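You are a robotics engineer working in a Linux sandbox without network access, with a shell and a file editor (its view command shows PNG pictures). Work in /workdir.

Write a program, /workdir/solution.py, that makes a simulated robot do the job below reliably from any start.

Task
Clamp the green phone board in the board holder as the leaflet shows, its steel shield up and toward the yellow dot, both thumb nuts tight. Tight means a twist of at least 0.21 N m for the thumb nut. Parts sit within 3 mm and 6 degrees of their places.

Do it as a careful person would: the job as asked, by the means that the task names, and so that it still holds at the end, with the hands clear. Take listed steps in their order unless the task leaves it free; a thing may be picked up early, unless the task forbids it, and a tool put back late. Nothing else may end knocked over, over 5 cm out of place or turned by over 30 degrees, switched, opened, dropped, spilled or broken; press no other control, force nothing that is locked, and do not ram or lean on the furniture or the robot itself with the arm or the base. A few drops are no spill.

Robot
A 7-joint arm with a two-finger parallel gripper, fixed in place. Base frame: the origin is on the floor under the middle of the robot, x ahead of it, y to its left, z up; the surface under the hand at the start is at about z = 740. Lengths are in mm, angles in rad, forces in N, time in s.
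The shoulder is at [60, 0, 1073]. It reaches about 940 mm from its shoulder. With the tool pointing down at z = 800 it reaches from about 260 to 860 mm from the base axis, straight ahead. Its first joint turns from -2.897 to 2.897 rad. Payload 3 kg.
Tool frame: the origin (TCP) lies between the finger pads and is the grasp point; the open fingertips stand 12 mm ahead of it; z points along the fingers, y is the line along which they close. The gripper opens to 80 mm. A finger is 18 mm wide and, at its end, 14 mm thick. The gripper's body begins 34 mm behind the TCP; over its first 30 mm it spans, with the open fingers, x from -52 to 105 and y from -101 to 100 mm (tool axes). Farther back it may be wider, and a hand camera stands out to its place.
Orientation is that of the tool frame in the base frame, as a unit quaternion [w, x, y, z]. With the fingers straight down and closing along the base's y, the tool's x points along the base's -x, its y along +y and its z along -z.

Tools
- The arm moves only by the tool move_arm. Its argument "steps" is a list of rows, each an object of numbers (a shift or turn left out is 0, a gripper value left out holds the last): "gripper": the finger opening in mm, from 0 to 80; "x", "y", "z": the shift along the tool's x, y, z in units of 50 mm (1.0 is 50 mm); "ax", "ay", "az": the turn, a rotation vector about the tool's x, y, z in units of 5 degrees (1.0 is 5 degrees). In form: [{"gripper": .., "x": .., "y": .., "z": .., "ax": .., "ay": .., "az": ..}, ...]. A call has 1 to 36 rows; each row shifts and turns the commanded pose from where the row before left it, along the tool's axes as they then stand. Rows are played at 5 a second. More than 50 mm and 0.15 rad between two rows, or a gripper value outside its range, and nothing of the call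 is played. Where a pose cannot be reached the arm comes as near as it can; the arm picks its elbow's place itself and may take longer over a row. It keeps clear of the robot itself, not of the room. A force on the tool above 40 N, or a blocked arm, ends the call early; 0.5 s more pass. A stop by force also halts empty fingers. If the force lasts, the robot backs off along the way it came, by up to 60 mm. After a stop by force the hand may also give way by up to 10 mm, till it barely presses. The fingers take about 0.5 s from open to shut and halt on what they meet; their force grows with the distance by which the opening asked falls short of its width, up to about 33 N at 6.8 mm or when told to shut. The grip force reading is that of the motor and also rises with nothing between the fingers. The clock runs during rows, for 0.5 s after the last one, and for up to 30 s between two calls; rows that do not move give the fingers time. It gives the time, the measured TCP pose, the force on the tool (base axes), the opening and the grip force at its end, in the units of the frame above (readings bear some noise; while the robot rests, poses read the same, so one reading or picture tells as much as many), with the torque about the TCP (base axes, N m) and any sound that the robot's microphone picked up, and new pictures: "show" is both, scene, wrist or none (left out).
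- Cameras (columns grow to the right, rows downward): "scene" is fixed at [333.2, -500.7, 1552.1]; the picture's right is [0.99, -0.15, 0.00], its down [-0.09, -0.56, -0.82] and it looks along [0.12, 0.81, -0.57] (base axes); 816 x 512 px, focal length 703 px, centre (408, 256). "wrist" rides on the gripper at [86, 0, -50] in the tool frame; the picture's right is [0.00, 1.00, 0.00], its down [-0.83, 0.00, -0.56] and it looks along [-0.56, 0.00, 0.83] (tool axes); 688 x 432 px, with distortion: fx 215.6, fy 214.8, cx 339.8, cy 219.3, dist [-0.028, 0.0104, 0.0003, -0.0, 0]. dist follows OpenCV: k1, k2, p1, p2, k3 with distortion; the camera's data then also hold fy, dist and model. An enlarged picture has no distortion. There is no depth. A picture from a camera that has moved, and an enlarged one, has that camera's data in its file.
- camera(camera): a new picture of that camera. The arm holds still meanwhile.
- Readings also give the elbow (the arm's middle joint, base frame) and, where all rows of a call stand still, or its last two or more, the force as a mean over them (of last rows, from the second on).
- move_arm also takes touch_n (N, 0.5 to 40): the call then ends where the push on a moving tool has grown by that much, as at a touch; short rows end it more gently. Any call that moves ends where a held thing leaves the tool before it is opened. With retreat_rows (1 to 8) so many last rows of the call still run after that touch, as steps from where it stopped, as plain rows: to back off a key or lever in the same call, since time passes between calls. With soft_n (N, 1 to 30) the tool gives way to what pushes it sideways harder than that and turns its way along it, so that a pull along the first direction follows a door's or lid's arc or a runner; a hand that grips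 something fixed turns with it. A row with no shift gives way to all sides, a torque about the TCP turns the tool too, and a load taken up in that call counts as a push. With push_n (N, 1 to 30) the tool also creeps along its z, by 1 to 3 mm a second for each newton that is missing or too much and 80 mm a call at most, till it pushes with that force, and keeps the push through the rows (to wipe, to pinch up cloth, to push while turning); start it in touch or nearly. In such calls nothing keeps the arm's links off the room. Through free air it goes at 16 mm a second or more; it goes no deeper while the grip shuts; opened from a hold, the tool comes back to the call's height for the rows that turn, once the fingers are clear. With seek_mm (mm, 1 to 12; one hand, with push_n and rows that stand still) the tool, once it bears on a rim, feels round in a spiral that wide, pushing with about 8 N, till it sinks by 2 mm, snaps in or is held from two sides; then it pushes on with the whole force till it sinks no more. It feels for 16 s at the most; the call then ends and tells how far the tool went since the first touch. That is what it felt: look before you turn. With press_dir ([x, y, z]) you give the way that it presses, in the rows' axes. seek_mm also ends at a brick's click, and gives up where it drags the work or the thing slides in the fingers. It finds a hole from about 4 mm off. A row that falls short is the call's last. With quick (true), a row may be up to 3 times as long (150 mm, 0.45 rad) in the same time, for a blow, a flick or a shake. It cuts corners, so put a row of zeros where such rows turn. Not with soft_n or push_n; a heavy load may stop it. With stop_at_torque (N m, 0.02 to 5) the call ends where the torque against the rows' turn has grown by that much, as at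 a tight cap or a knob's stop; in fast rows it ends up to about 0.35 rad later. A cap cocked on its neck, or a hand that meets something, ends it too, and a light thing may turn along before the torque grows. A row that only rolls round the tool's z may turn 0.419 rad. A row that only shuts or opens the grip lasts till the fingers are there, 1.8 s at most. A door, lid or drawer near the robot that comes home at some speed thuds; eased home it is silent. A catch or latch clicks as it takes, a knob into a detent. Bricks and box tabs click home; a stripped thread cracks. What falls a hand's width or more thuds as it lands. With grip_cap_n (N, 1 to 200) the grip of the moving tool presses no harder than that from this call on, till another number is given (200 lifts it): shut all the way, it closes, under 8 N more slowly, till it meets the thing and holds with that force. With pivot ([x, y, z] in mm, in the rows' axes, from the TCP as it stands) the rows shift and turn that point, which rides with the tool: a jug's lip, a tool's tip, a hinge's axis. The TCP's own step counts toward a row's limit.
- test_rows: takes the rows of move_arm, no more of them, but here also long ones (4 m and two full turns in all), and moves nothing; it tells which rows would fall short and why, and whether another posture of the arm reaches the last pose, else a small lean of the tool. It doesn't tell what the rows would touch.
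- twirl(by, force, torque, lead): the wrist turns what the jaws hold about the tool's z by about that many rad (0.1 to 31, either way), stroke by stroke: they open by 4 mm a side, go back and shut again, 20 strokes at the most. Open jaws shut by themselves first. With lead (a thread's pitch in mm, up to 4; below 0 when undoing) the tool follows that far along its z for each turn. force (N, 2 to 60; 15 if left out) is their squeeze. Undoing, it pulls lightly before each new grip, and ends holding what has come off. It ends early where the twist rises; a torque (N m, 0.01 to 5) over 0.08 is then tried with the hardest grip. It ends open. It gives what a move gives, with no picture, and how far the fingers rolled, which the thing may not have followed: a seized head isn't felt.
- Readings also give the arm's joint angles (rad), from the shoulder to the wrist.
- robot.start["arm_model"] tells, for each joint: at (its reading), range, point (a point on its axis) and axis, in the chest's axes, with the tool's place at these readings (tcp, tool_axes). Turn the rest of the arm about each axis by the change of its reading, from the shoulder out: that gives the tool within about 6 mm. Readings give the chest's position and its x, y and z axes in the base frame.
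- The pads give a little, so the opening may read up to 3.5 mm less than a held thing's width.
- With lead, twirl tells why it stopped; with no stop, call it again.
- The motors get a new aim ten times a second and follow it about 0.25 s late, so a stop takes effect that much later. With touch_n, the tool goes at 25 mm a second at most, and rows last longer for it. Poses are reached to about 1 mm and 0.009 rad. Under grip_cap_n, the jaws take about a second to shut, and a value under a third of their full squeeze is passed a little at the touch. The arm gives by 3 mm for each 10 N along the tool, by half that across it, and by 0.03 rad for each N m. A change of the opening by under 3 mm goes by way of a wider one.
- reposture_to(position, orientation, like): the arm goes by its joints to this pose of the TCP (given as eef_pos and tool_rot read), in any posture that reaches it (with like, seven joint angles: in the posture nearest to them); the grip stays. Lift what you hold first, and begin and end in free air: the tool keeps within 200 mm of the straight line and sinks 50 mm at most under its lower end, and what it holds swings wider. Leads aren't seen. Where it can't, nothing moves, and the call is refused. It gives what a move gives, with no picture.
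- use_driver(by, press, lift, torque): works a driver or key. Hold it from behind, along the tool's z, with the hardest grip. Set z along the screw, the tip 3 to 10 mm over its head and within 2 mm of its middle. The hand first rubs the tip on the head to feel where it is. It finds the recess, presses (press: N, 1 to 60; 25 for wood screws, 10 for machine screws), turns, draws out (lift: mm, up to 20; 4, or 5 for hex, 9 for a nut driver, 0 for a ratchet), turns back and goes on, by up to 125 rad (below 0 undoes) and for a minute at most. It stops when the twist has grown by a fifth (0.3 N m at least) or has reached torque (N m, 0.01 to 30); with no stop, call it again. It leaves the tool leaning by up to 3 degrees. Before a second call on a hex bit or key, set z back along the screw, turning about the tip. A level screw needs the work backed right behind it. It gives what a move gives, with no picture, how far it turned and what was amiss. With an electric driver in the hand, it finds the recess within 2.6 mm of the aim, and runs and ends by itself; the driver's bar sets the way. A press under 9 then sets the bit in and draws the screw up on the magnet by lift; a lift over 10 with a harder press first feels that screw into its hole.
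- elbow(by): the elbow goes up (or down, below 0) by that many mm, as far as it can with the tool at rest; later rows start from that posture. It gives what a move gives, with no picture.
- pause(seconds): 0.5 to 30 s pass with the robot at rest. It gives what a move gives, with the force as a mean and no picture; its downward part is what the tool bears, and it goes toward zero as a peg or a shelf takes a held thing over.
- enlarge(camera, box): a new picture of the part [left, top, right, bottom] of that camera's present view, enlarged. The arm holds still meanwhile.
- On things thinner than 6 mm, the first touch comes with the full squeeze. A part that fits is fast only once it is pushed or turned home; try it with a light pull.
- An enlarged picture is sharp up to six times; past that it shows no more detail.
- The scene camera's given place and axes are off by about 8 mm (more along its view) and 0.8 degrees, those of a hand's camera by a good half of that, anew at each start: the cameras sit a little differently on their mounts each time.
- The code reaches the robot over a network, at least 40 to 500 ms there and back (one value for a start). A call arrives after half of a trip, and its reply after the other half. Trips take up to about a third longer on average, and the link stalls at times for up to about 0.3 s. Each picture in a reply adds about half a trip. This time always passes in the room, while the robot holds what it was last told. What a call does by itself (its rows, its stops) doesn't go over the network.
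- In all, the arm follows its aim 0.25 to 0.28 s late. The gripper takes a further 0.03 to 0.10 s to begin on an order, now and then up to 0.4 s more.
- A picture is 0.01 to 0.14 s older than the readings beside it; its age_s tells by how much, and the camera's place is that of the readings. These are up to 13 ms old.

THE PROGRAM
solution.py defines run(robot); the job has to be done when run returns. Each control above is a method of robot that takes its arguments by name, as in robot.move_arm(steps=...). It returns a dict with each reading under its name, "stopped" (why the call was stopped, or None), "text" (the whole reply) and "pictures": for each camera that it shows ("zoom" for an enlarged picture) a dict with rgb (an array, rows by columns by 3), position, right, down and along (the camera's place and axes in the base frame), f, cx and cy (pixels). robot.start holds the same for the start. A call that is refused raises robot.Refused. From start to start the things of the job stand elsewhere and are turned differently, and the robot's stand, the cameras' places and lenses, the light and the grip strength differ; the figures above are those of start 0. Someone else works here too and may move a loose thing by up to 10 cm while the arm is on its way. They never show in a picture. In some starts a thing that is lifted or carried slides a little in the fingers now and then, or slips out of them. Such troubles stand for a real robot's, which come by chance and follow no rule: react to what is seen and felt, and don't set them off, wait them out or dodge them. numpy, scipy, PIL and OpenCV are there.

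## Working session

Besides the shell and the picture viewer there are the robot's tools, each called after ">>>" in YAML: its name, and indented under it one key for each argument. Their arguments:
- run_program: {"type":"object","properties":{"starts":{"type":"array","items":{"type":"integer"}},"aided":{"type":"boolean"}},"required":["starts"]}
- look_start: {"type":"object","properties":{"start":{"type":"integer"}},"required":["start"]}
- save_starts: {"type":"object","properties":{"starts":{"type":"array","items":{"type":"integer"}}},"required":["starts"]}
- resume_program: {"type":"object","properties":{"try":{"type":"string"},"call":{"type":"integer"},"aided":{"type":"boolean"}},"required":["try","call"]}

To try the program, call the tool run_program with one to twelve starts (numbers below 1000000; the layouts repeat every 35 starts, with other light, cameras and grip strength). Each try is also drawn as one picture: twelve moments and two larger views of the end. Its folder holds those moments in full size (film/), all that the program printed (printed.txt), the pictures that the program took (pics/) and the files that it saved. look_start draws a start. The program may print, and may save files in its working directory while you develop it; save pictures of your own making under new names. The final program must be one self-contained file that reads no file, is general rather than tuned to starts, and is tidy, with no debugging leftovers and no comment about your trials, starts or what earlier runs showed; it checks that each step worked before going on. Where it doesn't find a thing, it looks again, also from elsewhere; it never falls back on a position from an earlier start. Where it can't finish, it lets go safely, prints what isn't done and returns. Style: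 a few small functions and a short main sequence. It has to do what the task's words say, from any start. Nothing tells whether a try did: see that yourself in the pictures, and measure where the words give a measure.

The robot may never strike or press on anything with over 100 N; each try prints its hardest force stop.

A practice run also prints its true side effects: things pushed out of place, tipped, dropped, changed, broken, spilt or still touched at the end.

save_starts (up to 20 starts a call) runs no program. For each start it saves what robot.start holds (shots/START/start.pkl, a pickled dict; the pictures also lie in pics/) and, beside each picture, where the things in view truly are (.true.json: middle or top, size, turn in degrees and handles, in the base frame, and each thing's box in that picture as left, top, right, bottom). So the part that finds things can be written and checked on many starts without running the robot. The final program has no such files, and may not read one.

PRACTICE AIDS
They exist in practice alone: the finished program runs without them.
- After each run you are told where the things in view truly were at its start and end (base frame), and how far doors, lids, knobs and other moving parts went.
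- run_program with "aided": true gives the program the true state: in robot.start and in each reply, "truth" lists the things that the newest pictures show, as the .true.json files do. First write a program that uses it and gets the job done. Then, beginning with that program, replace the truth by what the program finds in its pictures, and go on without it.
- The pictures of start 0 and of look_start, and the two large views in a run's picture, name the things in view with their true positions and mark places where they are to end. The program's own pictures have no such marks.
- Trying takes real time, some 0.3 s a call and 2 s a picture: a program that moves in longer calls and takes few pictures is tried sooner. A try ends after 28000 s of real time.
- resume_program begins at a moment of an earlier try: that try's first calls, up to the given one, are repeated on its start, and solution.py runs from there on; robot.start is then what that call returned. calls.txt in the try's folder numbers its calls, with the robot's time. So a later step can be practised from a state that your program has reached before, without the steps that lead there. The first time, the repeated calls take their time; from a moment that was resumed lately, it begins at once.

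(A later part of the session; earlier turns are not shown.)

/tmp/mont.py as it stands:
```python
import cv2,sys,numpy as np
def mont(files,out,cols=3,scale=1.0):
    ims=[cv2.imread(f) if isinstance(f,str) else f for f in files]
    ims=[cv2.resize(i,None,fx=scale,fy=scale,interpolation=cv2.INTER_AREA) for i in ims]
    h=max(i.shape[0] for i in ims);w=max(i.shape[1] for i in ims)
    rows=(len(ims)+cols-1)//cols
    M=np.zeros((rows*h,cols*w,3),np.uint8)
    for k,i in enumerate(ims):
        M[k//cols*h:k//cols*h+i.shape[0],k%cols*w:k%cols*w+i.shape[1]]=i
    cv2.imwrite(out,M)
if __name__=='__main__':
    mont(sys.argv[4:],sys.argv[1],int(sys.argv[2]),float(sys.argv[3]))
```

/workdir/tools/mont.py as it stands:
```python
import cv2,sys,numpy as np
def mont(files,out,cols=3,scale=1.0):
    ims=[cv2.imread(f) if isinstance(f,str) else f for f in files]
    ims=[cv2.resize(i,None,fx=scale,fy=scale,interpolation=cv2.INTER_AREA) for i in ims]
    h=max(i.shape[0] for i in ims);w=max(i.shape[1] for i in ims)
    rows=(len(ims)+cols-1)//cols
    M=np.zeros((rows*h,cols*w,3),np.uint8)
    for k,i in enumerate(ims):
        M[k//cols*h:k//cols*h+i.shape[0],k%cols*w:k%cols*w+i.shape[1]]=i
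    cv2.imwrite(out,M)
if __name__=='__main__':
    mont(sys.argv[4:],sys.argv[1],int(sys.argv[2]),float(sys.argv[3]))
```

```bash
cd /workdir && cat src/g_plan.py src/h_hand.py src/i_nut.py; cat tools/wrap.py tools/build.sh tools/dbg.py tools/plan_stats.py
```

```text
# ---------------------------------------------------------------- choosing grasps and places

PITCHES = (0, 0.15, -0.15, 0.3, -0.3, 0.45, 0.55)
DETOUR = 60     # the cost of putting a part down on the way, to take it anew


class Grasp(NamedTuple):
    part: Part
    in_hand: np.ndarray
    width: float
    opening: float

    def hand_at(self, T):
        return T @ inv(self.in_hand)


def grasps(thing):
    """All ways to take a thing that keep the hand above the table, as (cost, grasp), the plainest first."""
    part, found = thing.shape, []
    for (heading, width, places), pitch, bite, spare in itertools.product(part.grips, PITCHES, part.bites, (12, 5)):
        slope = np.arcsin((thing.T @ flat(yaw=heading))[2, 1])
        for place, skew in itertools.product(places, np.linspace(0, slope, 1 + int(abs(slope) / 0.04))):
            uneven, opening = width * np.sin(abs(skew)), round(width + spare)
            height = 12 * np.cos(pitch) + 9 * np.sin(abs(pitch)) - bite - uneven / 2
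            T = thing.T @ flat(z=part.top, yaw=heading) @ pose(turn=(-skew, 0, 0)) @ hand_pose((place, 0, height), 0, pitch)
            lift = max(0, TABLE_Z + 0.1 - apply(T, hand_shape(opening)[1].skin)[:, 2].min())
            if bite - lift > 0.7 * min(part.bites) and bite - lift + uneven < 18:
                cost = 25 * abs(pitch) + 0.2 * abs(place) + 60 * abs(skew) + 2 * (part.bites[0] - bite + lift) + 0.5 * (12 - spare)
                found.append((cost, Grasp(part, inv(raised(T, lift)) @ thing.T, width, opening)))
    return sorted(found, key=lambda option: option[0])


def crowding(things, T, opening):
    """The cost of bringing the hand down to a pose: it grows as the room shrinks, and is endless where it cannot be done."""
    hand = Thing(hand_shape(opening)[1], T)
    if not (reachable(T) and reachable(raised(T, 60))) or apply(T, hand.shape.skin)[:, 2].min() < TABLE_Z - 2:
        return np.inf
    room = min(gap(hand, thing) for thing in things)
    return np.inf if room < 0.4 else 0.4 * max(0, 5 - room) ** 2 + 0.3 * abs(wrist_turn(T))


def best_place(things, grasp, places):
    """Of places given as (cost, pose), the one where the held part is best put: (cost, pose)."""
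    options = [(cost + crowding(things, grasp.hand_at(T), round(grasp.width + 6)), T) for cost, T in places]
    return min(options, key=lambda option: option[0], default=(np.inf, None))


def open_seats(bench, part):
    return [(0, T @ flat(yaw=k * np.pi / 3)) for T in bench.free_seats(part) for k in range(6 if part is NUT else 1)]


def spare_places(bench, part):
    """Where a part can wait for a better grasp: the board's stand, and bare spots of the table in easy reach."""
    top, middle = bench.top, apply(bench.base, (0, -120, 0))
    bare = top.share(top.masks["table"], 2 * [part.size.max() + 60], 0)[::12, ::12] > 0.98
    spots = sorted(top.points[::12, ::12][bare], key=lambda point: np.linalg.norm(point - middle))[:4]
    yaw = yaw_of(bench.free_seats(part)[0])
    places = [(10 + 3 * abs(turn), flat(*spot[:2], TABLE_Z, yaw + turn)) for spot in spots for turn in (0, 0.75, -0.75, 1.5, -1.5, np.pi)]
    if part is BOARD and bench.stand:
        places += [(0, bench.stand.T @ flat(z=12, yaw=turn)) for turn in (0, np.pi)]
    return places


def best_grasp(bench, thing):
    """The grasp that suits both the thing's place and a seat, or else its place alone: (cost, grasp)."""
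    others, best = bench.things(but=thing), (np.inf, None)
    for cost, grasp in grasps(thing):
        if cost < best[0]:
            cost += crowding(others, grasp.hand_at(thing.T), grasp.opening)
        if cost < best[0]:
            cost += min(DETOUR, best_place(others, grasp, open_seats(bench, thing.shape))[0])
        if cost < best[0]:
            best = cost, grasp
    return best


# ---------------------------------------------------------------- handling parts

def inspect(bench, thing):
    """The thing's pose from a close look, with the hand above or round it."""
    part, view = thing.shape, bench.arm.look(around(thing, 12))
    lying = tilt_of(thing.T) < 0.03 and abs(thing.T[2, 3] - TABLE_Z) < 1.5
    start = flat(*thing.T[:2, 3], TABLE_Z, yaw_of(thing.T)) if lying else thing.T
    found = fit(part, start, [view], LYING if lying else (3, 3, 3, 0.06, 0.06, 0.06), (6, 3, 1.5, 0.8), bench.things(but=thing))
    if not convincing(part, found):
        raise Trouble(f"the {part.name} is no longer where it was seen")
    return Thing(part, found.T)


def check_hold(bench, grasp):
    """Sees how the part really sits between the pads."""
    arm, part = bench.arm, grasp.part
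    if not grasp.width - 6 < arm.opening < grasp.width + 2.5:
        raise Trouble(f"the fingers do not hold the {part.name}")
    view = arm.look(around(Thing(part, arm.T @ grasp.in_hand), 12))
    to_part = abs(grasp.in_hand[:3, :3].T)
    spread = np.r_[to_part @ (4, 1, 4), to_part @ (0.05, 0.1, 0.03)]
    found = fit(part, arm.T @ grasp.in_hand, [view], spread, (6, 3, 1.5, 0.8))
    if not convincing(part, found):
        raise Trouble(f"the {part.name} has shifted in the fingers")
    return grasp._replace(in_hand=inv(arm.T) @ found.T)


def pick(bench, part):
    """Takes the loose part of a kind that is easiest to take."""
    arm = bench.arm
    bench.survey(part)
    thing = min((thing for thing in bench.loose if thing.shape is part), key=lambda thing: best_grasp(bench, thing)[0])
    bench.loose = [other for other in bench.loose if other is not thing]
    for _ in range(3):
        grasp = best_grasp(bench, thing)[1]
        if grasp is None:
            raise Trouble(f"the hand cannot get at the {part.name}")
        above = raised(grasp.hand_at(thing.T), 55)
        if apart(arm.T, above) < 15 and np.linalg.norm(turn_of(inv(arm.T) @ above)) < 0.2:
            break
        bench.travel(above)
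        thing = inspect(bench, thing)
    goal = grasp.hand_at(thing.T)
    arm.grip(grasp.opening)
    arm.settle(raised(goal, 22))
    if arm.feel(goal, 4) > 3:
        raise Trouble(f"the fingers met something beside the {part.name}")
    arm.grip(0)
    return check_hold(bench, grasp._replace(in_hand=inv(arm.T) @ thing.T))


def feed(arm, goal, slack):
    """Lowers the hand to a pose, giving way sideways where the part rubs; tells whether it got within slack of it."""
    for force in (5, 8, 11):
        arm.feel(raised(goal, -1.5), force)
        if arm.T[2, 3] - goal[2, 3] < slack:
            return True
        goal = flat(*np.clip(0.15 * np.array(arm.reply["force"][:2]), -1, 1)) @ goal
    return False


def release(arm, grasp):
    arm.grip(round(grasp.width + 6))
    arm.move(raised(arm.T, 40))


def put_aside(bench, grasp):
    """Sets the held part down where it can be taken anew."""
    place = best_place(bench.things(), grasp, spare_places(bench, grasp.part))
    if place[0] == np.inf:
        raise Trouble(f"there is no room to put the {grasp.part.name} down")
    bench.travel(grasp.hand_at(raised(place[1], 25)))
    bench.arm.feel(grasp.hand_at(raised(place[1], -8)), 2.5)
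    release(bench.arm, grasp)


def put_in(bench, grasp):
    """Lines the held part up over a free seat and feeds it down. Returns where it was let go, or None if it was put aside."""
    arm, part = bench.arm, grasp.part
    for _ in range(4):
        cost, seat = best_place(bench.things(), grasp, open_seats(bench, part))
        if cost == np.inf:
            break
        over = raised(seat, BASE_Z + part.entry + 2 - seat[2, 3])
        bench.travel(grasp.hand_at(raised(over, 14)))
        grasp = check_hold(bench, grasp)
        if best_place(bench.things(), grasp, [(0, seat)])[0] < np.inf:
            arm.settle(grasp.hand_at(over))
            if feed(arm, grasp.hand_at(seat), 10.5 if part is NUT else 1):
                thing = Thing(part, arm.T @ grasp.in_hand)
                release(arm, grasp)
                return thing
    put_aside(bench, grasp)
    return None


def sits(bench, thing):
    """Whether a close look shows a part level at one of its seats; a nut may still stand high on its stud."""
    part = thing.shape
    found = fit(part, thing.T, [bench.arm.look(around(thing, 12))], (2, 2, 2, 0.04, 0.04, 0.05), (4, 2, 1, 0.8), bench.things(but=thing))
    off = min((inv(seat) @ found.T for seat in bench.seats[part]), key=lambda T: np.linalg.norm(T[:3, 3]))
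    placed = np.hypot(*off[:2, 3]) < 2.5 and tilt_of(off) < 0.07
    return convincing(part, found) and placed and (off[2, 3] < 12 if part is NUT else off[2, 3] < 1.8 and abs(yaw_of(off)) < 0.09)


def install(bench, part):
    """Puts one more part of a kind into the holder, starting over where a step goes wrong."""
    for _ in range(8):
        try:
            thing = put_in(bench, pick(bench, part))
            if thing and sits(bench, thing):
                bench.seated.append(thing)
                return thing
        except Trouble as trouble:
            print("Starting over:", trouble)
            let_go(bench.arm)
    raise Trouble(f"a {part.name} is not in its place")


def let_go(arm):
    """Lowers whatever the fingers may hold till it rests, opens them and lifts the hand."""
    if arm.opening > 5 and arm.reply["finger_force"] > 10:
        arm.feel(raised(arm.T, TABLE_Z + 12 - arm.T[2, 3]), 2.5)
        arm.grip(min(80, arm.opening + 10))
    arm.play(rows_along(path(arm.T, raised(arm.T, max(0, CLEAR_Z - arm.T[2, 3])), 20)))


# ---------------------------------------------------------------- tightening

def tighten(bench, nut):
    arm = bench.arm
    seat = min(bench.seats[NUT], key=lambda T: apart(T, nut.T))
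    height = nut.T[2, 3]
    for _ in range(7):
        goal = hand_pose((*seat[:2, 3], height + 17), bearing(seat[:3, 3]) + np.pi / 4)
        arm.grip(42)
        arm.move(raised(goal, 30))
        start = flat(*seat[:2, 3], height)
        view = arm.look(around(Thing(NUT, start), 12))
        found = max((fit(NUT, start @ flat(yaw=turn), [view], (0.3, 0.3, 3, 0.01, 0.01, 0.1), (5, 2.5, 1.2, 0.8)) for turn in NUT.lookalikes), key=merit)
        height = found.T[2, 3]
        print('NUT', height - BASE_Z, found.outline, found.circles, (inv(seat) @ found.T)[:2, 3])
        goal[2, 3] = height + 17
        arm.settle(goal)
        stopped = arm.note(arm.robot.twirl(by=14, force=15, torque=0.35, lead=1))
        print(arm.reply['text'])
        height -= 2
        if stopped:
            break
    arm.move(raised(arm.T, 40))


def run(robot):
    arm = Arm(robot)
    try:
        bench = Bench(arm)
        for part in (BLOCK, BLOCK, BOARD, BAR, BAR):
            install(bench, part)
        for _ in range(2):
            tighten(bench, install(bench, NUT))
        bench.travel(lookout(bench.base))
    except Trouble as trouble:
        let_go(arm)
        print("Not done:", trouble)


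# ======== development wrapper
import pickle, time, traceback
np.set_printoptions(precision=2, suppress=True, linewidth=220)
def p6(T): return np.r_[T[:3, 3], np.degrees(Rotation.from_matrix(T[:3, :3]).as_euler('ZYX'))]
_S = dict(arm=None, calls=0, log=[], bench=None)
def say(*a): print(f"[{_S['calls']:3d} {_S['arm'].reply['time'] if _S['arm'] else 0:6.1f}]", *a)
def _wrap(owner, name, after=None, before=None):
    old = owner[name] if isinstance(owner, dict) else getattr(owner, name)
    def new(*a, **k):
        if before: before(*a, **k)
        r = old(*a, **k)
        if after: after(r, *a, **k)
        return r
    if isinstance(owner, dict): owner[name] = new
    else: setattr(owner, name, new)
_g = globals()
def rel(T): return p6(inv(_S['bench'].base) @ T) if _S['bench'] else p6(T)
_wrap(Arm, '__init__', lambda r, arm, robot: _S.update(arm=arm))
_wrap(Bench, '__init__', lambda r, b, arm: (_S.update(bench=b), say('base', p6(b.base), 'mount', p6(arm.mount), 'leaflet', rel(b.leaflet.T))))
_wrap(Bench, 'survey', lambda r, b, w: say('survey', w.name, [(t.shape.name[-5:], *rel(t.T)[:4].round().astype(int).tolist()) for t in b.loose], 'stand', b.stand and rel(b.stand.T)[:4]))
def _look(v, arm, points=None):
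    _S['last'] = v
    v.call = _S['calls']
_wrap(Arm, 'look', _look)
def _fit(r, shape, T, views, spread, reaches, others=(), mount_spread=None):
    _S['fit'] = r
    _S['log'].append(dict(name=getattr(shape, 'name', 'base' if shape is BASE else 'stand'), T=T, call=views[-1].call, spread=spread, reaches=reaches, r=tuple(r), opening=views[-1].opening))
_wrap(_g, 'fit', _fit)
def q(): return f"q={_S['fit'].outline:.2f}/{_S['fit'].circles:.2f}"
_wrap(_g, 'inspect', lambda r, b, t: say(' inspect', rel(r.T), 'moved', p6(inv(t.T) @ r.T), q()))
_wrap(_g, 'check_hold', lambda r, b, g: say(' hold', p6(inv(r.in_hand)), 'change', p6(inv(g.in_hand) @ r.in_hand), q(), 'w', b.arm.opening))
_wrap(_g, 'best_grasp', lambda r, b, t: say(' grasp', t.shape.name, round(r[0], 1), r[1] and (p6(inv(r[1].in_hand)), r[1].opening)))
_wrap(Arm, 'feel', lambda r, arm, T, f, **k: say('  feel', f, 'off', (arm.T - T)[:3, 3], 'F', arm.reply['force'], arm.reply['ft_torque'], arm.reply['stopped']))
_wrap(Arm, 'settle', lambda r, arm, T: say('  settle off', (arm.T - T)[:3, 3], np.degrees(turn_of(arm.T @ inv(T)))))
_wrap(_g, 'sits', lambda r, b, t: say(' sits', r, rel(_S['fit'].T), 'let go at', rel(t.T), q()))
_wrap(_g, 'put_aside', before=lambda b, g: say(' ASIDE'))
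_wrap(_g, 'let_go', before=lambda arm: say(' LET GO', q(), rel(_S['fit'].T), arm.opening, arm.reply['finger_force']))
class _Robot:
    def __init__(self, robot): self._r = robot
    def __getattr__(self, n):
        a = getattr(self._r, n)
        if n in ('start', 'Refused'): return a
        def call(**k):
            _S['calls'] += 1
            r = a(**k)
            if r.get('stopped') and 'touch_n' not in k: say('  STOPPED', n, r['stopped'])
            for w in ('sound', 'sounds', 'heard'):
                if r.get(w): say('  SOUND', r[w])
            return r
        return call
_run = run
def run(robot):
    t0 = time.process_time()
    try: _run(_Robot(robot))
    except Exception: print(traceback.format_exc())
    say('cpu', round(time.process_time() - t0))
    pickle.dump(_S['log'], open('fits.pkl', 'wb'))
#!/bin/sh
cd /workdir; cat src/*.py > solution.py; [ "$1" = dev ] && cat tools/wrap.py >> solution.py; python -c "import solution" && wc -l solution.py; rm -rf __pycache__
import sys,glob,pickle,json,time,os
sys.path[:0]=['/workdir/tools']
from mont import mont
_src=''.join(open(f).read() for f in sorted(glob.glob('/workdir/src/*.py')))
exec(compile(_src,'lib','exec'))
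np.set_printoptions(precision=2,suppress=True,linewidth=200)
def p6(T): return np.r_[T[:3,3],np.degrees(Rotation.from_matrix(T[:3,:3]).as_euler('ZYX'))]
def draw(view,things,others=(),s=1):
    im=cv2.resize(view.picture['rgb'][...,::-1].copy(),None,fx=s,fy=s,interpolation=cv2.INTER_CUBIC)
    for shape,T in things:
        k=visible_edges(view,shape,T,others) if shape.edges is not None else None
        pts=shape.edges[k,0] if k is not None else shape.skin
        for u in view.project(apply(T,pts)):
            if abs(u).max()<5000: cv2.circle(im,(int((u[0]*s-.5)*16),int((u[1]*s-.5)*16)),14,(0,0,255),-1,cv2.LINE_AA,4)
    return im
def loadpic(path):
    j=json.load(open(path.replace('.png','.json')));j={k:(np.array(v) if isinstance(v,list) else v) for k,v in j.items()}
    j['rgb']=cv2.imread(path)[...,::-1].copy();return j
exec(open('/workdir/tools/dbg.py').read())
from multiprocessing import Pool
kinds={'jaw block':BLOCK,'clamp bar':BAR,'thumb nut':NUT}
def layouts():
    out=[]
    for s in range(20):
        st=pickle.load(open(f'/workdir/shots/{s}/start.pkl','rb'))
        m=TopMap(View(st['pictures']['scene']),SHOULDER,950,750,4)
        B=facing_robot(m.rectangles(m.masks['grey'],m.masks['table'],(222,80),1,36)[0][1]);B[2,3]=752
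        th={}
        for f in glob.glob(f'/workdir/shots/{s}/pics/*.true.json'):
            for t in json.load(open(f))['things']: th[(t['name'],tuple(t['centre']))]=t
        out.append((B,[(t['name'],t['centre'],t['yaw']) for t in th.values() if t['name'] in kinds]))
    return out
if not os.path.exists('/workdir/tools/layouts.pkl'): pickle.dump(layouts(),open('/workdir/tools/layouts.pkl','wb'))
L=pickle.load(open('/workdir/tools/layouts.pkl','rb'))
def bench_for(B,part,leaf=(180,0)):
    b=Bench.__new__(Bench);b.base=B;b.loose=[];b.stand=Thing(STAND,B@flat(0,-150,-12));b.leaflet=Thing(LEAFLET,B@flat(0,leaf[0],-12,leaf[1])@pose(turn=(-.42,0,0)))
    ends=[B,B@flat(yaw=np.pi)]
    b.seats={BLOCK:[e@flat(70) for e in ends],BOARD:[B@flat(z=12.1)],BAR:[e@flat(70,0,13.7) for e in ends],NUT:[e@flat(72,0,21.7) for e in ends]}
    b.seated=[]
    for p in b.seats:
        if p is part:break
        b.seated+=[Thing(p,T) for T in b.seats[p]]
    return b
def one(k):
    rng=np.random.default_rng(k);B=L[k%20][0];part=[BLOCK,BAR,BAR,NUT][k//20%4]
    b=bench_for(B,part,(rng.uniform(170,192),rng.uniform(-.1,.22)))
    while True:
        T=B@flat(rng.uniform(-230,300),rng.uniform(-50,126),-12,rng.uniform(0,6.28))
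        if min(gap(Thing(part,T),t) for t in b.things())>0.5 and np.hypot(*(T[:2,3]-SHOULDER[:2]))<885:break
    th=Thing(part,T);b.loose=[th];t0=time.time();c,g=best_grasp(b,th)
    return part.name,c,np.hypot(*(T[:2,3]-SHOULDER[:2])),p6(inv(B)@T)[[0,1,3]],time.time()-t0,g and p6(inv(g.in_hand))
if __name__=='__main__':
    with Pool(os.cpu_count()) as P:R=P.map(one,range(int(sys.argv[1])))
    for n in kinds:
        r=[x for x in R if x[0]==n];print(n,len(r),'inf',sum(x[1]==np.inf for x in r),'detour',sum(60<x[1]<np.inf for x in r),'tmax',max(x[4] for x in r))
    for x in sorted(R,key=lambda x:x[2]):
        if x[1]==np.inf:print(x[0],round(x[2]),x[3])
```

```bash
cd /workdir && ls runs | tail -20; ls runs/007_start0; ls start0/pics; cat runs/007_start0/printed.txt | head -80
```

```text
001_start0
003_start0
004_start0
005_start0
006_start1
006_start10
006_start13
006_start16
006_start18
006_start19
006_start5
006_start7
007_start0
007_start1
007_start10
007_start16
calls.txt
film
film.png
fits.pkl
pics
printed.txt
solution.py
000_scene.json
000_scene.png
000_wrist.json
000_wrist.png
[ 17   33.0] base [396.5  522.19 752.    44.94   0.     0.  ] mount [-1.62 -1.78 -3.73  0.32  0.12  0.06] leaflet [  0.   175.   -12.    -3.44   0.   -24.06]
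[ 28   36.7] survey jaw block [('block', 147, -122, -12, 2), ('block', -96, 103, -12, -55), ('board', 7, -147, 0, 6), ('p bar', -189, -136, -12, 40), ('p bar', 210, -206, -12, -51), ('b nut', 88, 78, -12, -47), ('b nut', 55, -62, -12, -29)] stand [  -1.04 -151.07  -12.     -0.01]
[ 28   36.7]  grasp jaw block 2.4 (array([   0. ,    0. ,   14.6,  -90. ,    0. , -180. ]), 62)
[ 28   36.7]  grasp jaw block 3.7 (array([  6. ,  -0. ,  14.6,  -0. ,   0. , 180. ]), 70)
[ 28   36.7]  grasp jaw block 2.4 (array([   0. ,    0. ,   14.6,  -90. ,    0. , -180. ]), 62)
[ 30   46.1]  inspect [ 147.13 -120.77  -12.      2.54   -0.      0.  ] moved [0.06 0.8  0.   0.06 0.   0.  ] q=0.84/0.96
[ 30   46.1]  grasp jaw block 2.4 (array([  0. ,  -0. ,  14.6, -90. ,   0. , 180. ]), 62)
[ 36   54.6]   settle off [-0.31  0.18 -0.03] [0.15 0.07 0.07]
[ 37   56.4]   feel 4 off [ 0.49  0.18 -0.33] F [-0.7, -0.1, 0.4] [-0.04, 0.02, 0.01] None
[ 39   57.9]  hold [  0.33  -1.18  14.19 -90.21  -0.19 179.81] change [-0.66 -0.15  0.18  0.02  0.13  0.06] q=0.81/0.96 w 49.7
[ 41   60.7]  hold [  0.32  -1.17  14.12 -90.14   0.09 179.8 ] change [ 0.01 -0.08  0.07 -0.07 -0.01 -0.28] q=0.78/0.98 w 49.7
[ 46   67.4]   settle off [-0.06 -0.37  0.07] [ 0.14 -0.36 -0.09]
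[ 47   70.3]   feel 5 off [0.34 0.53 1.77] F [-0.5, -0.9, 0.8] [-0.02, 0.02, 0.01] stopped in row 10: the force on the tool changed by as much as was asked; the commanded pose now lies on the row's line, as far along as the tool got
[ 50   72.9]  sits False [70.09  0.46  0.15 -0.06  0.08  0.18] let go at [70.61  0.18  0.28 -0.09  0.03  0.19] q=0.78/0.21
[ 60   77.2] survey jaw block [('block', -96, 103, -12, -55), ('block', 71, 0, 0, 0), ('board', 8, -147, 0, 6), ('p bar', -189, -136, -12, 40), ('p bar', 210, -206, -12, -51), ('b nut', 88, 78, -12, -19), ('b nut', 55, -62, -12, -30)] stand [  -1.04 -151.07  -12.     -0.01]
[ 60   77.2]  grasp jaw block 3.7 (array([  6. ,   0. ,  14.6,   0. ,   0. , 180. ]), 70)
[ 60   77.2]  grasp jaw block 5.7 (array([  0. ,   0. ,  14.6, -90. ,   0. , 180. ]), 62)
[ 60   77.2]  grasp jaw block 3.7 (array([  6. ,   0. ,  14.6,   0. ,   0. , 180. ]), 70)
Starting over: the jaw block is no longer where it was seen
[ 62   86.1]  LET GO q=0.04/0.01 [-98.93 107.58 -12.   -54.75   0.     0.  ] 80.0 0.1
[ 73   91.5] survey jaw block [('block', -189, 128, -12, -59), ('block', 70, 0, 0, 0), ('board', 8, -147, 1, 6), ('p bar', -189, -136, -12, 40), ('p bar', 210, -206, -12, -51), ('b nut', 88, 78, -12, -48), ('b nut', 55, -62, -12, -28)] stand [  -1.04 -151.07  -12.     -0.01]
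[ 73   91.5]  grasp jaw block 9.7 (array([ 17.  ,  -0.  ,  15.81,   0.  ,   8.59, 180.  ]), 70)
[ 73   91.5]  grasp jaw block 5.1 (array([   0. ,    0. ,   14.6,  -90. ,    0. , -180. ]), 62)
[ 73   91.5]  grasp jaw block 5.1 (array([   0. ,    0. ,   14.6,  -90. ,    0. , -180. ]), 62)
[ 75  102.5]  inspect [70.46  0.32 -0.14 -0.07  0.04  0.31] moved [ 0.11  0.4  -0.03  0.05 -0.36  0.12] q=0.79/0.80
[ 75  102.5]  grasp jaw block 4.7 (array([ -0. ,   0. ,  14.6, -90. ,   0. , 180. ]), 62)
[ 78  106.9]   settle off [ 0.15 -0.27  0.13] [0.09 0.13 0.1 ]
[ 79  108.8]   feel 4 off [-0.55  0.33 -0.57] F [0.1, -0.1, 0.6] [0.0, 0.04, 0.02] None
[ 81  110.6]  hold [   0.31    0.69   13.74  -90.34    0.18 -179.94] change [-0.47 -0.12  0.19 -0.07 -0.   -0.23] q=0.76/0.74 w 49.7
[ 83  112.8]  hold [   0.3     0.72   13.67  -90.32   -0.11 -179.9 ] change [ 0.01  0.04  0.07 -0.02  0.04  0.29] q=0.78/0.98 w 49.7
[ 88  119.5]   settle off [ 0.09 -1.04 -0.58] [-0.02 -0.21  0.35]
[ 89  122.6]   feel 5 off [0.29 0.86 1.82] F [0.0, 0.1, 0.2] [0.02, 0.05, 0.01] stopped in row 10: the force on the tool changed by as much as was asked; the commanded pose now lies on the row's line, as far along as the tool got
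[ 92  125.3]  sits False [70.31  0.53  0.02 -0.13  0.06  0.2 ] let go at [70.78  0.45  0.31 -0.16  0.14  0.22] q=0.78/0.26
[102  129.6] survey jaw block [('block', -188, 128, -12, -59), ('block', 71, 0, 0, 0), ('board', 8, -147, 0, 6), ('p bar', -189, -136, -12, 40), ('p bar', 210, -206, -12, -51), ('b nut', 88, 78, -12, -47), ('b nut', 55, -62, -12, -29)] stand [  -1.04 -151.07  -12.     -0.01]
[102  129.6]  grasp jaw block 9.4 (array([ 12.  ,   0.  ,  15.81,   0.  ,   8.59, 180.  ]), 70)
[102  129.6]  grasp jaw block 5.6 (array([  0. ,  -0. ,  14.6, -90. ,   0. , 180. ]), 62)
[102  129.6]  grasp jaw block 5.6 (array([  0. ,  -0. ,  14.6, -90. ,   0. , 180. ]), 62)
Starting over: the jaw block is no longer where it was seen
[104  139.2]  LET GO q=0.80/0.33 [70.31  0.51 -0.13 -0.17  0.11  0.3 ] 79.8 0.1
[115  144.2] survey jaw block [('block', -188, 128, -12, -59), ('block', 71, 0, 0, 0), ('board', 8, -147, 1, 6), ('p bar', 210, -206, -12, -51), ('p bar', -189, -136, -12, 40), ('b nut', 88, 78, -12, -47), ('b nut', 55, -62, -12, -29)] stand [  -1.04 -151.07  -12.     -0.01]
[115  144.2]  grasp jaw block 9.5 (array([ 12.  ,  -0.  ,  15.81,  -0.  ,   8.59, 180.  ]), 70)
[115  144.2]  grasp jaw block 5.7 (array([ -0. ,  -0. ,  14.6, -90. ,   0. , 180. ]), 62)
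[115  144.2]  grasp jaw block 5.7 (array([ -0. ,  -0. ,  14.6, -90. ,   0. , 180. ]), 62)
[117  153.8]  inspect [70.39  0.52 -0.12 -0.17  0.08  0.26] moved [-0.35  0.47  0.38  0.08 -0.16  0.14] q=0.79/0.47
[117  153.8]  grasp jaw block 4.7 (array([ -0. ,   0. ,  14.6, -90. ,   0. , 180. ]), 62)
[123  162.0]   settle off [ 0.27 -0.44 -0.01] [0.01 0.08 0.05]
[124  163.9]   feel 4 off [-0.63  0.06  0.19] F [-0.3, 0.5, 0.7] [0.02, -0.01, -0.01] None
[126  165.2]  hold [   0.32    0.42   14.53  -90.04    0.26 -179.97] change [-0.73  0.05  0.26  0.09  0.02 -0.05] q=0.76/0.68 w 49.8
[128  167.4]  hold [  0.31   0.47  14.41 -89.96   0.48 179.84] change [ 0.05 -0.1   0.12 -0.08 -0.19 -0.22] q=0.79/0.98 w 49.8
[133  174.1]   settle off [ 0.21  0.15 -0.25] [-0.03 -0.28 -0.01]
[134  177.1]   feel 5 off [-0.59  0.55  2.05] F [0.7, -0.6, 0.0] [-0.04, -0.03, -0.01] stopped in row 10: the force on the tool changed by as much as was asked; the commanded pose now lies on the row's line, as far along as the tool got
[137  179.9]  sits False [69.8   1.07  0.11 -0.2   0.14  0.18] let go at [69.93  0.87  0.55 -0.01  0.15  0.26] q=0.77/0.33
[147  184.1] survey jaw block [('block', -188, 128, -12, -59), ('block', 62, -6, 29, 0), ('board', 8, -147, 0, 6), ('p bar', -189, -136, -12, 40), ('p bar', 210, -206, -12, -51), ('b nut', 88, 78, -12, -18), ('b nut', 55, -62, -12, -29)] stand [  -1.04 -151.07  -12.     -0.01]
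[147  184.1]  grasp jaw block 9.2 (array([ 12.  ,   0.  ,  15.81,   0.  ,   8.59, 180.  ]), 70)
[147  184.1]  grasp jaw block 2.5 (array([  -0. ,   -0. ,   14.6, -180. ,    0. , -180. ]), 70)
[147  184.1]  grasp jaw block 2.5 (array([  -0. ,   -0. ,   14.6, -180. ,    0. , -180. ]), 70)
Starting over: the jaw block is no longer where it was seen
[149  198.1]  LET GO q=0.51/0.31 [59.51 -5.03 28.92 -0.04 11.6  -0.12] 79.8 0.1
[160  204.2] survey jaw block [('block', -188, 128, -12, -59), ('block', 66, -3, 15, -1), ('board', 8, -147, 1, 6), ('p bar', 210, -206, -12, -51), ('p bar', -189, -136, -12, 40), ('b nut', 89, 78, -12, -47), ('b nut', 55, -62, -12, -28)] stand [  -1.04 -151.07  -12.     -0.01]
[160  204.2]  grasp jaw block 9.6 (array([ 12.  ,   0.  ,  15.81,  -0.  ,   8.59, 180.  ]), 70)
[160  204.2]  grasp jaw block 2.3 (array([   0. ,   -0. ,   14.6,  -90. ,    0. , -180. ]), 62)
[160  204.2]  grasp jaw block 2.3 (array([   0. ,   -0. ,   14.6,  -90. ,    0. , -180. ]), 62)
Starting over: the jaw block is no longer where it was seen
[162  217.0]  LET GO q=0.46/0.36 [69.81  0.07 16.08 -0.42 10.73  0.2 ] 79.8 0.1
[173  222.0] survey jaw block [('block', -188, 128, -12, -59), ('board', 8, -147, 0, 6), ('p bar', -189, -136, -12, 40), ('p bar', 210, -206, -12, -51), ('b nut', 89, 78, -12, -47), ('b nut', 55, -62, -12, -29)] stand [  -1.04 -151.07  -12.     -0.01]
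[173  222.0]  grasp jaw block 9.7 (array([ 12.  ,   0.  ,  15.81,  -0.  ,   8.59, 180.  ]), 70)
[173  222.0]  grasp jaw block 9.7 (array([ 12.  ,   0.  ,  15.81,  -0.  ,   8.59, 180.  ]), 70)
[175  235.1]  inspect [-188.43  128.22  -12.    -58.57    0.     -0.  ] moved [-0.38 -0.04  0.    0.07  0.   -0.  ] q=0.94/0.99
[175  235.1]  grasp jaw block 9.7 (array([ 17.  ,   0.  ,  15.81,  -0.  ,   8.59, 180.  ]), 70)
[181  243.6]   settle off [ 0.76  0.53 -0.23] [-0.07  0.31 -0.07]
[182  245.5]   feel 4 off [ 0.06  0.73 -0.23] F [0.3, -0.4, -0.4] [-0.01, 0.0, 0.02] None
[184  246.8]  hold [ 16.84   0.15  14.88  -0.16   8.45 179.91] change [ 0.29  0.41  0.49  0.18 -0.01  0.12] q=0.84/0.97 w 57.9
[186  252.0]  hold [ 17.04   0.17  15.06  -0.27   8.3  179.92] change [-0.24 -0.06 -0.13  0.11  0.15 -0.01] q=0.94/0.99 w 57.9
[191  258.7]   settle off [-0.16 -0.62 -0.29] [ 0.09 -0.24 -0.15]
[192  260.5]   feel 5 off [-0.16  0.18 24.61] F [-0.6, 2.7, -2.3] [0.02, 0.03, 0.04] stopped in row 5: the force on the tool changed by as much as was asked; the commanded pose now lies on the row's line, as far along as the tool got
[193  262.6]   feel 8 off [ 0.13 -0.13  2.01] F [-2.0, 2.9, 0.8] [0.01, -0.05, 0.0] None
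[196  265.3]  sits False [-69.77   0.06   0.15 179.97   0.07   0.03] let go at [-69.82   0.18   0.45 179.97  -0.19  -0.06] q=0.95/0.00
[196  265.3]  LET GO q=0.95/0.00 [-69.77   0.06   0.15 179.97   0.07   0.03] 64.1 0.1
Not done: a jaw block is not in its place
[197  266.7] cpu 54
```

View /workdir/start0/pics/000_scene.png

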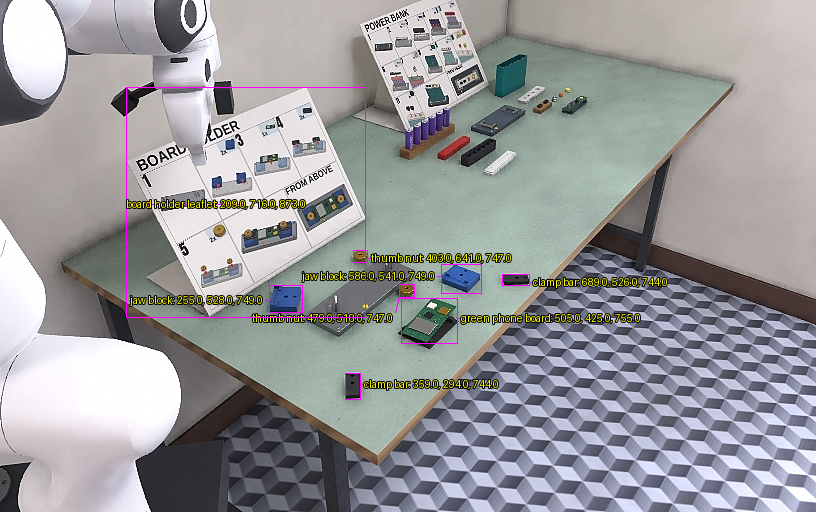

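```bash
cd /workdir && ls view | head -80; ls runs/001_start0/pics | head -40; cat runs/005_start0/printed.txt | tail -60
```

```text
a.png
b.png
cal0.npy
000_scene.json
000_scene.png
000_wrist.json
000_wrist.png
001_zoom.json
001_zoom.png
002_zoom.json
002_zoom.png
003_zoom.json
003_zoom.png
004_zoom.json
004_zoom.png
005_zoom.json
005_zoom.png
006_zoom.json
006_zoom.png
007_zoom.json
007_zoom.png
008_zoom.json
008_zoom.png
009_zoom.json
009_zoom.png
010_zoom.json
010_zoom.png
ft_torque: [-0.01, 0.0, 0.0]
gripper_width: 40.8
finger_force: 0.0
joint angles: [1.412, 0.541, -0.351, 2.18, 0.405, 0.48, 2.068]
elbow: [126.7, 222.0, 1302.0]
chest position: [-0.0, -0.1, 1073.0]
chest axes: [[1.0, 0.0, 0.0], [0.0, 1.0, 0.0], [0.0, 0.0, 1.0]]
fingers rolled: 19.373
strokes: 7
dict_keys(['stopped', 'text', 'time', 'eef_pos', 'tool_rot', 'force', 'mean force', 'ft_torque', 'gripper_width', 'finger_force', 'joint angles', 'elbow', 'chest position', 'chest axes', 'fingers rolled', 'strokes', 'pictures'])
  zoom twirl [205, 224, 475, 394] 537.7 cam in tool [ 85.464   0.115 -51.692] [-0.565 -0.001  0.825] [-0.002  1.     0.001]
time: 208.3
eef_pos: [344.9, 472.2, 789.9]
tool_rot: [0.0, 0.62, 0.785, 0.003]
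force: [0.9, -0.4, 0.3]
mean force: [-0.03, -0.16, 0.0]
ft_torque: [0.01, 0.01, 0.0]
gripper_width: 40.8
finger_force: 0.1
joint angles: [1.433, 0.546, -0.368, 2.183, 0.422, 0.469, 2.072]
elbow: [120.7, 223.8, 1303.0]
chest position: [-0.0, -0.1, 1073.0]
chest axes: [[1.0, 0.0, 0.0], [0.0, 1.0, 0.0], [0.0, 0.0, 1.0]]
fingers rolled: 15.708
strokes: 6
dict_keys(['stopped', 'text', 'time', 'eef_pos', 'tool_rot', 'force', 'mean force', 'ft_torque', 'gripper_width', 'finger_force', 'joint angles', 'elbow', 'chest position', 'chest axes', 'fingers rolled', 'strokes', 'pictures'])
  zoom twirl [205, 224, 475, 394] 537.7 cam in tool [ 85.568   0.018 -51.683] [-0.564  0.     0.826] [-0.001  1.    -0.001]
time: 256.7
eef_pos: [345.1, 472.1, 790.6]
tool_rot: [0.004, -0.241, 0.97, 0.0]
force: [-0.1, 0.4, -1.0]
mean force: [-0.28, 0.21, 0.2]
ft_torque: [-0.02, -0.01, -0.03]
gripper_width: 40.4
finger_force: 0.1
joint angles: [0.984, 0.504, 0.04, 2.201, -0.059, 0.429, 0.585]
elbow: [182.6, 191.3, 1313.3]
chest position: [-0.0, -0.1, 1073.0]
chest axes: [[1.0, 0.0, 0.0], [0.0, 1.0, 0.0], [0.0, 0.0, 1.0]]
fingers rolled: 7.557
strokes: 5
stopped: the twist at the wrist rose to the torque asked for
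dict_keys(['stopped', 'text', 'time', 'eef_pos', 'tool_rot', 'force', 'mean force', 'ft_torque', 'gripper_width', 'finger_force', 'joint angles', 'elbow', 'chest position', 'chest axes', 'fingers rolled', 'strokes', 'pictures'])
  zoom twirl [205, 223, 475, 393] 537.7 cam in tool [ 86.351  -0.439 -51.272] [-0.563 -0.001  0.826] [-0.001  1.     0.001]
time: 316.9
eef_pos: [345.6, 471.0, 791.7]
tool_rot: [-0.003, 0.653, 0.757, 0.0]
force: [-0.1, 0.8, 0.0]
mean force: [-0.06, -0.19, 0.01]
ft_torque: [0.01, 0.0, 0.01]
gripper_width: 40.2
finger_force: 0.1
joint angles: [1.545, 0.572, -0.478, 2.173, 0.55, 0.51, 2.066]
elbow: [104.1, 233.0, 1295.7]
chest position: [-0.0, -0.1, 1073.0]
chest axes: [[1.0, 0.0, 0.0], [0.0, 1.0, 0.0], [0.0, 0.0, 1.0]]
fingers rolled: 14.486
strokes: 6
dict_keys(['stopped', 'text', 'time', 'eef_pos', 'tool_rot', 'force', 'mean force', 'ft_torque', 'gripper_width', 'finger_force', 'joint angles', 'elbow', 'chest position', 'chest axes', 'fingers rolled', 'strokes', 'pictures'])
  zoom twirl [205, 224, 475, 394] 537.7 cam in tool [ 85.711   0.141 -51.812] [-0.563  0.001  0.827] [ 0.     1.    -0.001]
```

```bash
cd /workdir && python -c "
exec(open('/workdir/tools/dbg.py').read())
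mont(sorted(glob.glob('runs/001_start0/pics/*_zoom.png')),'view/a.png',3,0.6)
"; cat runs/005_start0/solution.py | tail -40; cat runs/005_start0/calls.txt | tail -20
```

```text
            e=np.array(p)-a.last['eef_pos']
            a.go(a.p+e,R)
    def hand(tag,size=75):
        a.zoom(np.array(a.last['eef_pos'])-[0,0,5],size,tag)
    def pick(p,yaw,w,wo,tag):
        R=down(yaw)
        a.go([a.p[0],a.p[1],max(a.p[2],850)],a.R)
        a.go([p[0],p[1],850],R,gripper=wo)
        a.go(np.array(p)+[0,0,25],R); settle(np.array(p)+[0,0,25],R)
        hand(tag+'_pre',110)
        a.go(a.p-[0,0,25],R,touch_n=4)
        print(a.last['text'])
        a.go(a.p,R,gripper=0); print(a.last['text'])
        hand(tag+'_grip')
        a.go(a.p+[0,0,70],R)
        hand(tag+'_lift')
    def place(p,yaw,h,tag,wo):
        R=down(yaw)
        a.go([p[0],p[1],max(a.p[2],p[2]+h)],R)
        a.go(np.array(p)+[0,0,h],R); settle(np.array(p)+[0,0,h],R)
        hand(tag+'_hover',110)
        a.go(a.p-[0,0,h+2],R,touch_n=6); print(a.last['text'])
        a.last=robot.pause(seconds=0.6);print(a.last['text'])
        hand(tag+'_seat',110)
        a.p=np.array(a.last['eef_pos'])
        if wo:
            a.go(a.p,R,gripper=wo); a.go(a.p+[0,0,50],R); a.zoom(p,110,tag+'_done')
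    a.go([300,500,1000],down(0))
    pick([255.5,527,753.2],np.radians(170.2),58,72,'block')
    place(B+rz(by)@[-70,0,13.2],by,40,'block',68)
    y=np.radians(85)
    pick(np.array([359,294,753.2])+rz(y)@[-1.5+5,0.2,0],y,24,40,'bar')
    place(B+rz(by)@[-75,0,27.2],by+np.pi,26,'bar',32)
    pick([478.5,516.9,754],by+np.pi/2,28,40,'nut')
    place(B+rz(by)@[-72,0,34+14-4],by+np.pi/2,12,'nut',0)
    for k in range(4):
        a.last=robot.twirl(by=20,force=15,torque=0.35,lead=1.0); print(a.last['text']); print(a.last.keys())
        a.p=np.array(a.last['eef_pos']);a.R=q2R(a.last['tool_rot'])
        hand('twirl')
    a.save()
65 73.2 s move_arm
66 73.3 s enlarge
67 74.9 s move_arm
68 75.8 s move_arm
69 77.0 s pause
70 77.9 s move_arm
71 79.0 s pause
72 79.9 s move_arm
73 80.1 s enlarge
74 81.4 s move_arm
75 82.7 s pause
76 82.9 s enlarge
77 146.5 s twirl
78 146.7 s enlarge
79 208.3 s twirl
80 208.4 s enlarge
81 256.7 s twirl
82 256.9 s enlarge
83 316.9 s twirl
84 317.1 s enlarge
```

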